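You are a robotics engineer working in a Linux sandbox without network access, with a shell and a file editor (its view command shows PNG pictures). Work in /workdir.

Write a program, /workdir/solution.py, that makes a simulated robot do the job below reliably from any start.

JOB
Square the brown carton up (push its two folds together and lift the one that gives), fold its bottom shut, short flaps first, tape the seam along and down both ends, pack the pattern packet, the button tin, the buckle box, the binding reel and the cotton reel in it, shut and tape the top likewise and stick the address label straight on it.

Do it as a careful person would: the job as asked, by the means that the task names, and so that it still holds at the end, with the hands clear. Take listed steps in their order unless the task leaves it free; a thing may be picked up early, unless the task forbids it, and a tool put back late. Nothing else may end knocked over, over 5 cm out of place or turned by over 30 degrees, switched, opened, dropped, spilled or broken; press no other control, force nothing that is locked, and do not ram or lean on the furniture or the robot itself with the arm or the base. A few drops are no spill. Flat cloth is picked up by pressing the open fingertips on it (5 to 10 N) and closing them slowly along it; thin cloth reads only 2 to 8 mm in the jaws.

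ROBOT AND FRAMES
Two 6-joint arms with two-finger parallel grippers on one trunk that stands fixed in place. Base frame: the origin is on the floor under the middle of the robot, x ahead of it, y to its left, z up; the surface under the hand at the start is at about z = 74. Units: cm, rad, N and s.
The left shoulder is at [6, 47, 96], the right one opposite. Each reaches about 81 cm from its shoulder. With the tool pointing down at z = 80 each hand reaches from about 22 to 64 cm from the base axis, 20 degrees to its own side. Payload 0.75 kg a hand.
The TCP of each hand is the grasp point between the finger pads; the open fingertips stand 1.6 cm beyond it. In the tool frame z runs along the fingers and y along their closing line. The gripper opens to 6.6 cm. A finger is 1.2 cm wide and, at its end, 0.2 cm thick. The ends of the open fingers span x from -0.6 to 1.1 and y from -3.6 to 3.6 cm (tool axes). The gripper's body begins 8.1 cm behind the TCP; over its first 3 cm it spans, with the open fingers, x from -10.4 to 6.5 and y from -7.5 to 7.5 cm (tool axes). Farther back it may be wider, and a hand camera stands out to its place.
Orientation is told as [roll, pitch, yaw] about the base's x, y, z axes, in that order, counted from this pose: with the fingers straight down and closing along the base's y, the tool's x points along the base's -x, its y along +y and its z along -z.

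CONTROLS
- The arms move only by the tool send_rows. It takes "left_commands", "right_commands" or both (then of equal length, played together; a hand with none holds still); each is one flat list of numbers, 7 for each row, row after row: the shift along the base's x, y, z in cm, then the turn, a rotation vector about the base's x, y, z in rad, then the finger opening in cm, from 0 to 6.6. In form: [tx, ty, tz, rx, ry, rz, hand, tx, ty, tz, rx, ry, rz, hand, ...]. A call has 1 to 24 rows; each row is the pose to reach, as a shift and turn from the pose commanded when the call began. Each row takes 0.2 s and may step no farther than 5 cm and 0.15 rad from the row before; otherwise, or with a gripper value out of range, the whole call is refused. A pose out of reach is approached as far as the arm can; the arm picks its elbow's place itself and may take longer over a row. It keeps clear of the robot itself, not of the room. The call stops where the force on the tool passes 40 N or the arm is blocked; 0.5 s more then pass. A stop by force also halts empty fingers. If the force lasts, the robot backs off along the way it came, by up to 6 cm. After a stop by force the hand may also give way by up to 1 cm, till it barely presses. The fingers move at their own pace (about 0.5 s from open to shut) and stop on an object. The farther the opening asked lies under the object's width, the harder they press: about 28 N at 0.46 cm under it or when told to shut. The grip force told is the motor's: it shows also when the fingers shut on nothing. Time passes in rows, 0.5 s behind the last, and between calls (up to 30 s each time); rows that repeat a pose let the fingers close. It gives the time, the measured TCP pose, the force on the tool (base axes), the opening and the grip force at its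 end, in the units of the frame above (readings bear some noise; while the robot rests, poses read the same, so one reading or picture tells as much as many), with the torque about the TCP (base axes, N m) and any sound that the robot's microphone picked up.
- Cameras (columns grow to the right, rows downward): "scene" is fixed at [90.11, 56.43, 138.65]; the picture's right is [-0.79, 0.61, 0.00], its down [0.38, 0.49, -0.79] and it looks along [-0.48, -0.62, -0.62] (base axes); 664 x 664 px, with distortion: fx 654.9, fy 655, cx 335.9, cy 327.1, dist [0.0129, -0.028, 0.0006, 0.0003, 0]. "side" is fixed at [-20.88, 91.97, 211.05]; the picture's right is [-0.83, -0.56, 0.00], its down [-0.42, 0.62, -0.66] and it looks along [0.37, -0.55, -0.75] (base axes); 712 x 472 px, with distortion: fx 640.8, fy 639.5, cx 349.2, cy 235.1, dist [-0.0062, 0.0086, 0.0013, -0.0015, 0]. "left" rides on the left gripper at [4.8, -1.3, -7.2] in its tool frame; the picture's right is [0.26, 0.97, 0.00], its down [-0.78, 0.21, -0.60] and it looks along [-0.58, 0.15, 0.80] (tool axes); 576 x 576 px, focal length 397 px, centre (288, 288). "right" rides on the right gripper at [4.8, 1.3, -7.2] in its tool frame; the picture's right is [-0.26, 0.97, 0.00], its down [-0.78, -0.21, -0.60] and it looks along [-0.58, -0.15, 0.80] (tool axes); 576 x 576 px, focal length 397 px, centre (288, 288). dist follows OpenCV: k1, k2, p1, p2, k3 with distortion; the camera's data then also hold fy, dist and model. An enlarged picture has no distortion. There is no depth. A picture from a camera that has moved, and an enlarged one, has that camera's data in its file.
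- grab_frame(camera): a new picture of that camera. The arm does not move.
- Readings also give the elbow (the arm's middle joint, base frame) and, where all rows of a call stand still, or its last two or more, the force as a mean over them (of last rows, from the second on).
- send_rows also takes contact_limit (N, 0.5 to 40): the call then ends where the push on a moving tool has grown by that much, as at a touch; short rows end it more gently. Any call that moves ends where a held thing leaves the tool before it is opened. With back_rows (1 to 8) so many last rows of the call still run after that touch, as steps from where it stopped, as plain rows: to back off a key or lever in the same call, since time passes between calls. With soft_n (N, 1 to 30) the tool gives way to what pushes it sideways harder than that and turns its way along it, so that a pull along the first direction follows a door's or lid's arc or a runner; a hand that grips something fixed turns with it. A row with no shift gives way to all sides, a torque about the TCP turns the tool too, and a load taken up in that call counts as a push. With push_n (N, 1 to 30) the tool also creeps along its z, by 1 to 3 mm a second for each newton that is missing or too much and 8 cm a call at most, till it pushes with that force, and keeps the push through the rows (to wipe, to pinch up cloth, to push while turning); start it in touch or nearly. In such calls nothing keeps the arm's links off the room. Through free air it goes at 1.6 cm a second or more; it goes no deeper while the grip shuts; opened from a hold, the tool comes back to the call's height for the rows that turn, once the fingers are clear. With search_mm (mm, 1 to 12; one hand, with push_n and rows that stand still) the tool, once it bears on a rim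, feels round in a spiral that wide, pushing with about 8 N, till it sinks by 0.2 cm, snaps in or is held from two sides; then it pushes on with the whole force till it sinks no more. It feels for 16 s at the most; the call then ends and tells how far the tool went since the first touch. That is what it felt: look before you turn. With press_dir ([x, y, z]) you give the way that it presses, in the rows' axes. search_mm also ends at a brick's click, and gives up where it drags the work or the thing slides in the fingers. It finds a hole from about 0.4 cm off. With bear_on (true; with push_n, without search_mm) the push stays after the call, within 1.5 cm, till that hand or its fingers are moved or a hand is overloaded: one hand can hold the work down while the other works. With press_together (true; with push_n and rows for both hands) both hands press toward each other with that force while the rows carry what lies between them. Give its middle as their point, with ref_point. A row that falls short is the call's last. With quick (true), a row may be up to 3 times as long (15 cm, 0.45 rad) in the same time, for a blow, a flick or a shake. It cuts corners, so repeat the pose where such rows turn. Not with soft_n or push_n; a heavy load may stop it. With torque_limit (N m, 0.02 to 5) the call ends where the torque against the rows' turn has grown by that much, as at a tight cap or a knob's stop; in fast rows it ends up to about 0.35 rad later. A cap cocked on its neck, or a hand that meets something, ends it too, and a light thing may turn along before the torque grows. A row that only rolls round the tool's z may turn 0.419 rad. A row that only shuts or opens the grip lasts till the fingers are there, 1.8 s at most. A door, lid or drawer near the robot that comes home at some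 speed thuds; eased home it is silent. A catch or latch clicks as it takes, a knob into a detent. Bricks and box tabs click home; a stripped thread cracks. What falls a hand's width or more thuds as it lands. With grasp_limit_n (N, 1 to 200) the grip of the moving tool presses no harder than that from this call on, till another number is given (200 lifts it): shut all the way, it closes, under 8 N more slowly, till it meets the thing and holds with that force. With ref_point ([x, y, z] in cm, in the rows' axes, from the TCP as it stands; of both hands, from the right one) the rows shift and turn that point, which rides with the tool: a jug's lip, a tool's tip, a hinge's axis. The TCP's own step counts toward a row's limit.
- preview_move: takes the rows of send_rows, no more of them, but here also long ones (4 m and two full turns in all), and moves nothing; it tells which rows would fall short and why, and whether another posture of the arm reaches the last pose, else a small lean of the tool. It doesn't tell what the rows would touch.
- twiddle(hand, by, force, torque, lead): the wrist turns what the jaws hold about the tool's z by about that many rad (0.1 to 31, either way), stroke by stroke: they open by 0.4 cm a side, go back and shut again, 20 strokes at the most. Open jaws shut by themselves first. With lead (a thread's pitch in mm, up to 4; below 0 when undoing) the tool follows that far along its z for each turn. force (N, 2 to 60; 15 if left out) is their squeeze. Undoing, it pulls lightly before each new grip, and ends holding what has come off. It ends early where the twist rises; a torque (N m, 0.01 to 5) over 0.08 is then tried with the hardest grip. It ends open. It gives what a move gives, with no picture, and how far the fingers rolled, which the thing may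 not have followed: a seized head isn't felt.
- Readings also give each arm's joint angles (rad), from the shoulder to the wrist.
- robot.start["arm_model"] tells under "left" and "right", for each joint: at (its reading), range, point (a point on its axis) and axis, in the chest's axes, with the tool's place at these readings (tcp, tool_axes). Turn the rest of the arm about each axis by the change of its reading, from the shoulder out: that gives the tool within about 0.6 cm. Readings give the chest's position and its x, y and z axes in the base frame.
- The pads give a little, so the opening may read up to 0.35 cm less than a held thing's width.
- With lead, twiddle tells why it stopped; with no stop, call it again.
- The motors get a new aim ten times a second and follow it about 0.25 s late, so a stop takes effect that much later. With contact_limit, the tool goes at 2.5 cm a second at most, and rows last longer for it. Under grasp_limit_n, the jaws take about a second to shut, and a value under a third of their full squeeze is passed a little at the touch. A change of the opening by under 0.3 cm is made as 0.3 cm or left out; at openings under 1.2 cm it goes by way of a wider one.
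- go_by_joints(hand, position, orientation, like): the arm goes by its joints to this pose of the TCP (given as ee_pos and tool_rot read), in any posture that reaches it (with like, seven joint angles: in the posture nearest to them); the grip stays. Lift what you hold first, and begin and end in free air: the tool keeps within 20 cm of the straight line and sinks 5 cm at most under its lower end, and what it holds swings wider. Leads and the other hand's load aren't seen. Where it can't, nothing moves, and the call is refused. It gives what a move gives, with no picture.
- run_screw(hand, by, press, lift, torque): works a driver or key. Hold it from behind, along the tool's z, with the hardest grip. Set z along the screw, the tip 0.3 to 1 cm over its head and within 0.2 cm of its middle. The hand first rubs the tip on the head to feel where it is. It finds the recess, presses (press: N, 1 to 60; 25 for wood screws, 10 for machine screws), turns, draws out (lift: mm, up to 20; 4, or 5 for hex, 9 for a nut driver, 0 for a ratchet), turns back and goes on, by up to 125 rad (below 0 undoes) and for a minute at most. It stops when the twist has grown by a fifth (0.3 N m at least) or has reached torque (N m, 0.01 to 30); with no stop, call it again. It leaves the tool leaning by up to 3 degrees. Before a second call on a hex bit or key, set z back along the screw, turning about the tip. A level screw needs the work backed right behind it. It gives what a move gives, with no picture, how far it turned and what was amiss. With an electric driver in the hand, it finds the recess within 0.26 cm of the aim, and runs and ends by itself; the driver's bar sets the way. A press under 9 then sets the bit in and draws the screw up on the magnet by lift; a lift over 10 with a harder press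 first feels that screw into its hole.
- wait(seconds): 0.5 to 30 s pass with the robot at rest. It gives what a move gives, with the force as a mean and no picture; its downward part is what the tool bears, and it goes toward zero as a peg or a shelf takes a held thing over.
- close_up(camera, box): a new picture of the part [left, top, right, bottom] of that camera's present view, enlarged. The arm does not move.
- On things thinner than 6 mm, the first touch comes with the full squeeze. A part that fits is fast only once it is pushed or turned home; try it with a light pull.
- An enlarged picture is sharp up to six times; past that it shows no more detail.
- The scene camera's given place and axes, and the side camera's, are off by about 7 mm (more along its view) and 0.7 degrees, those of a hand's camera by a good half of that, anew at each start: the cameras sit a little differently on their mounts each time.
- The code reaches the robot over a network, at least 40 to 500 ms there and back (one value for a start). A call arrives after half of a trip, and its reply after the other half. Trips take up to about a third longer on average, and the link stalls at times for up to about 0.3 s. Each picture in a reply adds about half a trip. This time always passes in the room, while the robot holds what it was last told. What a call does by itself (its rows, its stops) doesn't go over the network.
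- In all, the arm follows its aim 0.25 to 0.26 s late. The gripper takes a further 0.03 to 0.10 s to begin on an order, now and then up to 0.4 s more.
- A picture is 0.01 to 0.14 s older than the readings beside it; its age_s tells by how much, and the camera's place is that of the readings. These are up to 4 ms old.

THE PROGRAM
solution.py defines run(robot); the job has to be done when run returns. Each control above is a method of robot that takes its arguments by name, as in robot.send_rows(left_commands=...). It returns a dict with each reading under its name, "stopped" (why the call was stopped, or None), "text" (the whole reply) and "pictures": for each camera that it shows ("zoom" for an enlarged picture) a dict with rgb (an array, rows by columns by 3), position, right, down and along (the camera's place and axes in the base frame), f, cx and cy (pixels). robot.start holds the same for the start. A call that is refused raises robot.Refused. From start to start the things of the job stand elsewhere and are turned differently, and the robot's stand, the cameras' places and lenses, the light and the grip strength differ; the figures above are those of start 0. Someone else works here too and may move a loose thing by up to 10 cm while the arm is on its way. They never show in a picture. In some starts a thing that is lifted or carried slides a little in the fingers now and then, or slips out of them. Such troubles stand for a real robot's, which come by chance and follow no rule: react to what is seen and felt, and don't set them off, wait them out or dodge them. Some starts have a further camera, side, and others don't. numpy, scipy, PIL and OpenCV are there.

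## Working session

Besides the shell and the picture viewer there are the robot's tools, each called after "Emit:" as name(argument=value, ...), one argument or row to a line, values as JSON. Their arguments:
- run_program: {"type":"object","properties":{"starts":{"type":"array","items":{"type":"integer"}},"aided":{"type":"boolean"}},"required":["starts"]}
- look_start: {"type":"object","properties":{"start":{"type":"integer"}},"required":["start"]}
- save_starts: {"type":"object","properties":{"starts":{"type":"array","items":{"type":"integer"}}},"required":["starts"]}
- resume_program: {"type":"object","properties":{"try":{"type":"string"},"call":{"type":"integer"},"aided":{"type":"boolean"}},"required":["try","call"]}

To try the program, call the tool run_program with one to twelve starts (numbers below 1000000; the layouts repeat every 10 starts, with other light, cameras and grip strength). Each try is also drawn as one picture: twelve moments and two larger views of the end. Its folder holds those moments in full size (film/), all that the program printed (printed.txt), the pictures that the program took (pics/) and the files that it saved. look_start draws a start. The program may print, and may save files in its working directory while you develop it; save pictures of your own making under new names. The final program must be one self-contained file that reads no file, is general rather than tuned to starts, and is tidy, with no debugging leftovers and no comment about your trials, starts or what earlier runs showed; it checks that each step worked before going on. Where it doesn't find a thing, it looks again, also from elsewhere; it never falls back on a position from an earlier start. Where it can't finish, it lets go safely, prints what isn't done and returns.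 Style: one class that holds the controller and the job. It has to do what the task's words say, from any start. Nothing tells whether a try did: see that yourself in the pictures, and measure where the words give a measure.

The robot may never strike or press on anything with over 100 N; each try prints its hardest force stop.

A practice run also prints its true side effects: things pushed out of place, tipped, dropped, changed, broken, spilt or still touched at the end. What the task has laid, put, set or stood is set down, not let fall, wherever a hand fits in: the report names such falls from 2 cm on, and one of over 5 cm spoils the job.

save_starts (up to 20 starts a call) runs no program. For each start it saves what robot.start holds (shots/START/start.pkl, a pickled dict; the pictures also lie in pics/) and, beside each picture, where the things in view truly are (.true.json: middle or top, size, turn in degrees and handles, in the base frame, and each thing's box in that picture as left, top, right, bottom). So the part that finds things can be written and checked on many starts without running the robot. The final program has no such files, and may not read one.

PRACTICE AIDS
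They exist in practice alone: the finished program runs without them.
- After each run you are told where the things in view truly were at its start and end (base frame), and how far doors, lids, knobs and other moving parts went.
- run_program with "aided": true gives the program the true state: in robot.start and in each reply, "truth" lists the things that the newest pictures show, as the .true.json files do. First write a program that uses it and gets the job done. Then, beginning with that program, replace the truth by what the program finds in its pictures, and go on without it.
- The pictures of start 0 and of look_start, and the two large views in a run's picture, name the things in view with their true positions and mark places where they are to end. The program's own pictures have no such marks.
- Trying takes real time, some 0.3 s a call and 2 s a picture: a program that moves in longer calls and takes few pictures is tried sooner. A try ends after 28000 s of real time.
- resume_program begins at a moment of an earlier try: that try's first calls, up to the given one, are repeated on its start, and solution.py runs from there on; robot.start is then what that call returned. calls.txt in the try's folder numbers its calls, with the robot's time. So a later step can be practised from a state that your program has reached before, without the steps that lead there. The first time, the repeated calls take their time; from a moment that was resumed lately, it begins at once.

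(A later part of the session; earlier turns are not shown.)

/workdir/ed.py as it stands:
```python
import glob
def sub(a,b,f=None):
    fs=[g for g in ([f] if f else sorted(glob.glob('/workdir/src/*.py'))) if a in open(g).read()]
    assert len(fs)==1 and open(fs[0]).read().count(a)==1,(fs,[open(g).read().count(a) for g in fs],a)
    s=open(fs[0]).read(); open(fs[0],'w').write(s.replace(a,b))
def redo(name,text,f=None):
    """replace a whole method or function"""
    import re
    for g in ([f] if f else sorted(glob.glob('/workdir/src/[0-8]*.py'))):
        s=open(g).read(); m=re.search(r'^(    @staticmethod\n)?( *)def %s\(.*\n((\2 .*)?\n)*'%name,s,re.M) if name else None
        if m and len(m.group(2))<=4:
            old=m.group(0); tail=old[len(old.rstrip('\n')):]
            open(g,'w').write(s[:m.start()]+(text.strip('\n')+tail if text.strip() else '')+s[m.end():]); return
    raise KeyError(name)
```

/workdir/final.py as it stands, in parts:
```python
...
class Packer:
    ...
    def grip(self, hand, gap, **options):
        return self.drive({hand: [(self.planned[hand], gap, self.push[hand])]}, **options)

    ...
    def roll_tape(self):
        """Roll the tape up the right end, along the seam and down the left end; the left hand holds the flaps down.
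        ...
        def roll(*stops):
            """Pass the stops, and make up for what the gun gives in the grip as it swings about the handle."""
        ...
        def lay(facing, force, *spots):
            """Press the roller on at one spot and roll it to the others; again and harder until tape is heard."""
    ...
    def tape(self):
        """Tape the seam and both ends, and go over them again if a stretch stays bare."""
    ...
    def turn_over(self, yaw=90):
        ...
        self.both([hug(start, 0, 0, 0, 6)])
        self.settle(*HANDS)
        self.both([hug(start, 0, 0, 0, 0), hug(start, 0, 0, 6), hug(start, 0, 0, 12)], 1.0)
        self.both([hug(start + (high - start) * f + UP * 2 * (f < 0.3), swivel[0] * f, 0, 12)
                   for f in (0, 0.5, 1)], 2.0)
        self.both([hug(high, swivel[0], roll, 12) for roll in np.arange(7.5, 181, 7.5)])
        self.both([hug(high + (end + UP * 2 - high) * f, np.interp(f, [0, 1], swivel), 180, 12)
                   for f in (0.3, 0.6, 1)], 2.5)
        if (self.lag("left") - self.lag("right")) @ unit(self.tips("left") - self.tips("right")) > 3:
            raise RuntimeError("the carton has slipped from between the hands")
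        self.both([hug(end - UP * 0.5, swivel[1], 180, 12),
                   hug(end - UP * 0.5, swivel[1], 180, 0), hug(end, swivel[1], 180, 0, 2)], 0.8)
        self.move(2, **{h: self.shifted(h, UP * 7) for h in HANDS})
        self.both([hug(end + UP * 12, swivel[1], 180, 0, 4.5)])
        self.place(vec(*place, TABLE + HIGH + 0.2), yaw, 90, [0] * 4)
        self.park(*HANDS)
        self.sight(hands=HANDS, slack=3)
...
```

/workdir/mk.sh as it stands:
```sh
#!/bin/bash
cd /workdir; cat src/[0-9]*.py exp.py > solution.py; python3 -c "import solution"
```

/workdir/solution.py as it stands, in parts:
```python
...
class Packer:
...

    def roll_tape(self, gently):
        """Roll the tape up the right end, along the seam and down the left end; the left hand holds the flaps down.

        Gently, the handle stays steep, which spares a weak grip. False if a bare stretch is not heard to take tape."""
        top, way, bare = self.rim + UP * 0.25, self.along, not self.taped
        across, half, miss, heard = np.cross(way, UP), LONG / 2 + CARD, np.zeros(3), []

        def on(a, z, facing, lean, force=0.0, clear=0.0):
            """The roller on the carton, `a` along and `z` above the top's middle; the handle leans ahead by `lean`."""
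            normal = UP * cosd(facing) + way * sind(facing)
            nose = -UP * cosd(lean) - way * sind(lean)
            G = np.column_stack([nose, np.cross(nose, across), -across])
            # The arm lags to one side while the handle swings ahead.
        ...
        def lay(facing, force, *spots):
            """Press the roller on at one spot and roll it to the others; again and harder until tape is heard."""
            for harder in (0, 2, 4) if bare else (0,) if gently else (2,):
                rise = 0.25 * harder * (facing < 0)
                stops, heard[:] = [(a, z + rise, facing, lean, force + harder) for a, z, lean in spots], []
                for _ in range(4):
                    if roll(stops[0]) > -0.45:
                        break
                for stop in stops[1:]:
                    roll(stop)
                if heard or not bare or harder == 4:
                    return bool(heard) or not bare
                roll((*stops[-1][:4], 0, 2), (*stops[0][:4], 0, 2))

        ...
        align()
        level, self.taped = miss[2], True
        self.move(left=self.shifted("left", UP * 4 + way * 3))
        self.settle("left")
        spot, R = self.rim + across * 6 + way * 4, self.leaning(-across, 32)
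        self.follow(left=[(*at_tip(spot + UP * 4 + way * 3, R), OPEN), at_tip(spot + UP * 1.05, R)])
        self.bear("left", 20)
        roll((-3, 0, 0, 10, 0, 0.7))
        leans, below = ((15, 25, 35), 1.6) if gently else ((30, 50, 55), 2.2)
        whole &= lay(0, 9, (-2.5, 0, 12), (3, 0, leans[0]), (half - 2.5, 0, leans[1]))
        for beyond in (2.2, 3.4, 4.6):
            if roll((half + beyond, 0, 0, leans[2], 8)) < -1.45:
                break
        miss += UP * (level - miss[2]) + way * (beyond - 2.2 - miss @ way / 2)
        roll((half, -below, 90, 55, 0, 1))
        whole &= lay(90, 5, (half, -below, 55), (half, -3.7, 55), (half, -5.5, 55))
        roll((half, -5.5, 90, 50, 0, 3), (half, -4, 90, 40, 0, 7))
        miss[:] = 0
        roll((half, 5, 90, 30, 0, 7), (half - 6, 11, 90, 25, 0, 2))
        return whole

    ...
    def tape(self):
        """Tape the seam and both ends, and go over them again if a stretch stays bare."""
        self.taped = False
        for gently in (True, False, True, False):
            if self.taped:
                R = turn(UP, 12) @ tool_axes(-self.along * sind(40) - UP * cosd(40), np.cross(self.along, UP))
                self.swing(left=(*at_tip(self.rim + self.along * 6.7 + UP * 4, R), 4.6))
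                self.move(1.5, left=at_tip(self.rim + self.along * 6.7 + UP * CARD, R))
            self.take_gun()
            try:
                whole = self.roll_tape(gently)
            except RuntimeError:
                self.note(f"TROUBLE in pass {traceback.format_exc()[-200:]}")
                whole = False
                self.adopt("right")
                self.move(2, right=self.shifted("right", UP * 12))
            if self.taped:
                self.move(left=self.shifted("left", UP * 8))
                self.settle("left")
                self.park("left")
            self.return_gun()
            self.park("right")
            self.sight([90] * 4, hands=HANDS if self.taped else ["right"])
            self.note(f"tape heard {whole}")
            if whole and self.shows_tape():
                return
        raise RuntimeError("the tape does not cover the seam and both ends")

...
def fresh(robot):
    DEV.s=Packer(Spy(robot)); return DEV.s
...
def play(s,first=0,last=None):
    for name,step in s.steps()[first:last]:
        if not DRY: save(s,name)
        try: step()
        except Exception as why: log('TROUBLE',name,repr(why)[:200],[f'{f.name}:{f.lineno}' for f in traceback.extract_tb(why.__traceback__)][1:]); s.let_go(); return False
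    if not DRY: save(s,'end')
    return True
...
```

```bash
cd /workdir && export PYTHONPATH=/workdir:$PYTHONPATH && cat > /tmp/e.py <<'EOF'
from ed import *
sub('''    def roll_tape(self, gently):''','''    def roll_tape(self, extra):''')
sub('''        Gently, the handle stays steep, which spares a weak grip. False if a bare stretch is not heard to take tape."""
''','''        Going over tape, it presses harder by `extra`. False if a bare stretch is not heard to take tape."""
''')
sub('''for harder in (0, 2, 4) if bare else (0,) if gently else (2,):''','''for harder in (0, 2, 4) if bare else (extra,):''')
sub('''        leans, below = ((15, 25, 35), 1.6) if gently else ((30, 50, 55), 2.2)
        whole &= lay(0, 9, (-2.5, 0, 12), (3, 0, leans[0]), (half - 2.5, 0, leans[1]))
        for beyond in (2.2, 3.4, 4.6):
            if roll((half + beyond, 0, 0, leans[2], 8)) < -1.45:
''','''        # The handle stays steep up to the edge: a long lever would pry the jaws open.
        whole &= lay(0, 9, (-2.5, 0, 12), (3, 0, 15), (half - 2.5, 0, 25))
        for beyond in (2.2, 3.4, 4.6):
            if roll((half + beyond, 0, 0, 35, 8)) < -1.45:
''')
sub('''        roll((half, -below, 90, 55, 0, 1))
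        whole &= lay(90, 5, (half, -below, 55),''','''        roll((half, -1.8, 90, 55, 0, 1))
        whole &= lay(90, 5, (half, -1.8, 55),''')
sub("for gently in (True, False, True, False):","for extra in (0, 2, 0, 2):")
sub("whole = self.roll_tape(gently)","whole = self.roll_tape(extra)")
EOF
python3 /tmp/e.py; cat > exp.py <<'EOF'
def run(robot):
    s=fresh(robot)
    play(s)
EOF
./mk.sh; sed -i 's/self.tips("right")) > 3:/self.tips("right")) > 30:/' solution.py; timeout 550 python3 dry.py q 0 3 7 2>&1 | tail -40; python3 fin.py && cp final.py solution.py && cp final.py old/final082.py && python3 -c "import solution" && wc -l solution.py && grep -nE "DEV|truth|note\(|open\(|pickle|traceback" solution.py
```

```text
start 0
  call 60 fold_long:1289  HANDS 1.4 apart
  call 139 spread:1685  HANDS 1.4 apart
  call 310 label:1892  r: w48.6 room0.36 q4 0.45 jump0.50 q=[1.39, 0.59, 1.48, 1.99, -1.47, 0.64]
  call 314 label:1896  HANDS 0.7 apart
  call 315 label:1898  HANDS 0.2 apart
  tilts 
  calls 330 time 687
start 3
  call 144 spread:1685  HANDS 1.5 apart
  call 149 approach:1731  l: w59.9 room0.28 q4 1.28 jump0.18 q=[0.19, 0.94, 0.68, 0.13, 1.28, -2.11]
  call 150 put_in:1748  l: w59.9 room0.23 q4 1.24 jump0.08 q=[0.26, 0.99, 0.66, 0.11, 1.24, -2.04]
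  call 312 label:1892  r: w48.6 room0.36 q4 0.45 jump0.57 q=[1.39, 0.59, 1.48, 1.99, -1.47, 0.64]
  call 316 label:1896  HANDS 0.7 apart
  call 317 label:1898  HANDS 0.2 apart
  tilts ['pattern packet 6->15 at [68. 30.] room28']
  calls 332 time 707
start 7
  call 144 spread:1685  HANDS 1.4 apart
  call 316 label:1892  r: w48.6 room0.36 q4 0.44 jump0.59 q=[1.39, 0.59, 1.48, 1.99, -1.47, 0.64]
  call 320 label:1896  HANDS 0.7 apart
  call 321 label:1898  HANDS 0.2 apart
  tilts 
  calls 336 time 706
1906 lines; 0 over 120
1906 solution.py
```

```bash
cd /workdir && cat src/70_pack.py
```

```text
    # ---------------------------------------------------------------- packing

    def spread(self):
        """Bend both long flaps outward, so that a hand gets in between them."""
        def push(angle, clear=0.0, force=0.0, rise=0.0):
            hands = []
            for hand in HANDS:
                out, own = np.cross(along, UP) * MIRROR[hand], -along * MIRROR[hand]
                R = tool_axes(-UP * cosd(28) - own * sind(28), np.cross(own, UP))
                hinge = rim + out * WIDE / 2 + own / 2 + UP * rise
                hands.append(self.on_flap(hinge, -out, angle, R, 5.3, clear, force=force))
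            return hands

        rim, along = self.rim, self.along
        left, right = push(0, 1.8, 0, 5)
        self.swing(left=(left[0] + UP * 2 + along * 4, left[1], 0), right=(right[0] + UP * 2 - along * 4, right[1], 0))
        self.both([(left, right), push(0, 1.8)])
        self.both([push(a, 0, np.interp(a, [0, 15, 90], [0, 5, 10])) for a in (0, 10, 20, 30, 38, 45)], 1.2)
        self.both([push(35), push(20), push(5, 1), push(5, 1, 0, 6)], 2)
        self.move(**{h: self.shifted(h, UP * 4 - along * MIRROR[h] * 10) for h in HANDS})
        self.place(rim, azimuth(along), self.shear, [-SPLAY, 0] * 2)
        self.note("spread", rim)

    def whereabouts(self):
        """Round which place the next of the goods is looked for, and how far."""
        if self.fallen is not None:
            return self.fallen, 30
        return (np.mean(self.picked, axis=0), 27) if self.picked else (vec(48, 38, TABLE), 35)

    def put_in(self, good, sought, nudge):
        """Take one of the goods from above and set it down in the carton; False if it doesn't get to its place."""
        def putting():
            """The thing's place in the carton, the fingertips' place from there, and the tool's axes."""
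            R = tool_axes(-UP * cosd(good.lean) - self.along * sind(good.lean), np.cross(self.along, UP))
            return (vec(*self.rim[:2], TABLE + 2 * CARD + good.level) + self.along * good.place,
                    self.along * good.grip + UP * max(1.5, good.size[2] - 0.8) + R[:, 2] * 0.7, R)

        def taking(x, y, yaw, support=BOARD, free=np.full(GRID.shape[:2], 9.0)):
            """Of the ways to grip the thing, the one that is easy to reach and keeps the hand clear.

            The hand leans out for a thing far off, and away from the carton for one close to that."""
            def option(T, aside, pitch):
                tips, R = vec(x, y, support) + T @ hold, T @ R_put @ turn(heading(90), pitch)
                lean = np.interp(stretch("left", *at_tip(tips, R)), [56, 61.4, 64, 68], [0, 15, 15, 27])
                tilt = turn(np.cross(UP, self.along), aside) @ turn(np.cross(tips - SHOULDER["left"], UP), lean)
                p, R = at_tip(tips, tilt @ R, side=nudge)
                q, between = postures("left", p, R)[0], mapped(free, p + np.outer((-1, 1), R @ vec(0, 3.6, 0))).min()
                close = sum(cost for margin, cost in ((4, 2), (2.5, 5), (1.5, 12), (0.3, 30 * astray))
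                            if self.headroom("left", p, R, margin, 0))
                awkward = (np.abs(q - easy).sum() + 3 * max(stretch("left", p, R) - 55, 0)
                           + 20 * max(0.45 - q[4], 0.2 - room(q), 0) + 99 * (room(q - self.offset["left"]) < 0.06))
                low = max(TABLE + 6.5 - (p + OUTLINE[OUTLINE[:, 2] < -6] @ R.T)[:, 2].min(), 0)
                askew = aside * (0.6 + lean) + abs(pitch) * (0.6 + low ** 2 / 25)
                return close + awkward + askew + 5 * max(1.8 - between, 0), p, R

            yaws = np.arange(0, 360, 15) if len(sought.yaws) == 1 else (yaw, yaw + 180)
            options = [option(turn(UP, a - azimuth(self.along)), aside, pitch)
                       for a in yaws for aside in (0, 5, 10) for pitch in ((0, -18, 18, -35, 35) if astray else (0,))]
            return min(options, key=lambda option: option[0])[1:]

        def approach(x, y, yaw):
            R = taking(x, y, yaw)[1]
            self.swing(left=(vec(x, y, sought.height) - R @ vec(-2, 0, 11), R, OPEN))

        def held():
            return min(good.size[:2]) - 0.7 < self.reply["left_finger_gap"] < good.size[1] + 0.3

        self.sight(hands=["right"])
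        spot, hold, R_put = putting()
        easy = postures("left", *at_tip(spot + hold, R_put))[0]
        astray = self.fallen is not None
        place = self.close_in(sought, "left", self.find(sought, "left", *self.whereabouts()), approach)
        view = self.view("left")
        coloured = np.any([masks(view)[0] for masks in (PALE, YELLOW, GREEN, BLUE)], axis=0)
        others = (overhead(view, coloured, BOARD + 2.2) > 0.5) & (self.free < 3)
        free = distances(others & (np.linalg.norm(GRID - place[:2], axis=2) > good.size[0] / 2 + 0.8)) * STEP
        support = TABLE if place[3] < BOARD - 0.5 or astray and self.clearance(place[None]) > 3 else BOARD
        p, R = taken = taking(*place[:3], support, free)
        self.note(f"fingers free {mapped(free, p + np.outer((-1, 1), R @ vec(0, 3.6, 0)))} support {support} lean {np.degrees(np.arcsin(R[2]))[:2]} room {self.headroom('left', p, R, 1.5, 0):.1f}")
        above = self.swing(left=(p + UP * 8, R)) and self.move(2.5, left=(p + UP * 3, R))
        if above and np.linalg.norm(self.lag("left")) < 1.6:
            self.settle("left", within=0.15)
            if self.still_there(sought, "left", place) and self.move(1.0, left=(p, R)) and self.lag("left")[2] > -0.7:
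                self.grip("left", 0)
        self.note(f"{sought.name} gap {self.reply['left_finger_gap']} {self.reply['left_finger_force']}", p, 14, ["left"])
        gripped, rise = held(), UP * (HIGH + FLAP + 2 - good.level)
        if gripped and not astray:
            self.picked.append(vec(*place[:2], TABLE))
        body = block(vec(*place[:2], support + good.size[2] / 2), turn(UP, place[2]), good.size)
        self.load["left"] = [(body - p) @ R]
        p, R = at_tip(spot + hold, R_put)
        over = gripped and self.move(2, left=(taken[0] + UP * 8, taken[1])) and self.swing(left=(p + rise, R))
        if over and self.follow(1.5, left=[(p + UP * 6, R), (p + UP * 3, R)]):
            self.settle("left")
            self.move(0.7, left=(p - UP * 0.1, R))
        self.note(f"put gap {self.reply['left_finger_gap']}", spot + UP * 10, 18, ["left"])
        down = over and held() and np.linalg.norm((self.pose("left")[0] - p) * (1, 1, 0.55)) < 1.5
        if over and not down and self.move(2, left=(p + rise, R)) and held():
            self.swing(left=(taken[0] + UP * 8, taken[1]))
            self.move(1.0, left=taken)
        if gripped and not held():
            self.fallen = vec(*self.tips("left")[:2], TABLE)
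        self.grip("left", min(good.size[1] + 1.4, OPEN) if down else OPEN)
        del self.load["left"]
        self.move(2, left=self.shifted("left", rise if down else UP * 6))
        return down

    def pack_one(self, name):
        """Put one of the goods in. If it slips out, look for it in all its guises, last of all in the carton."""
        def shown(sought):
            return search(views, sought, self.region(sought, "left", *self.whereabouts()))[1]

        guises, self.fallen = [(good, sought) for good, sought in GUISES if sought.name == name], None
        for tries, nudge in enumerate((0, 0, 0.3, -0.3) * 2):
            self.park(*HANDS)
            if tries and len(guises) > 1:
                views = [self.view(camera, *self.whereabouts()) for camera in self.fixed]
                guises.sort(key=lambda guise: -shown(guise[1]))
            for good, sought in guises:
                with suppress(LookupError):
                    if self.put_in(good, sought, nudge):
                        return
                    break
                self.park(*HANDS)
            else:
                for _, sought in guises if self.fallen is not None else ():
                    with suppress(LookupError):
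                        self.find(sought, "left", vec(*self.rim[:2], TABLE), 15, in_carton=True)
                        return
                raise RuntimeError(f"the {name} is not to be seen")
        raise RuntimeError(f"the {name} does not get into the carton")

    def pack(self):
        self.spread()
        for name in GOODS:
            self.pack_one(name)
        self.park(*HANDS)

    def shut_top(self):
        """Fold in the short flaps of the packed carton, turn it for the tape gun and fold the long ones."""
        self.sight([-SPLAY, 0] * 2, hands=HANDS)
        for _ in range(3):
            self.fold_shorts()
            self.park(*HANDS)
            self.sight([-SPLAY, 66] * 2, hands=HANDS)
            if self.flaps[1::2].min() > 35:
                break
        else:
            raise RuntimeError("the short flaps do not stay folded")
        self.anchor("right")
        self.draw_round(vec(39, -5, 0), 146)
        self.sight([-SPLAY, 66] * 2, hands=["left"])
        self.fold_long(SPLAY)
```

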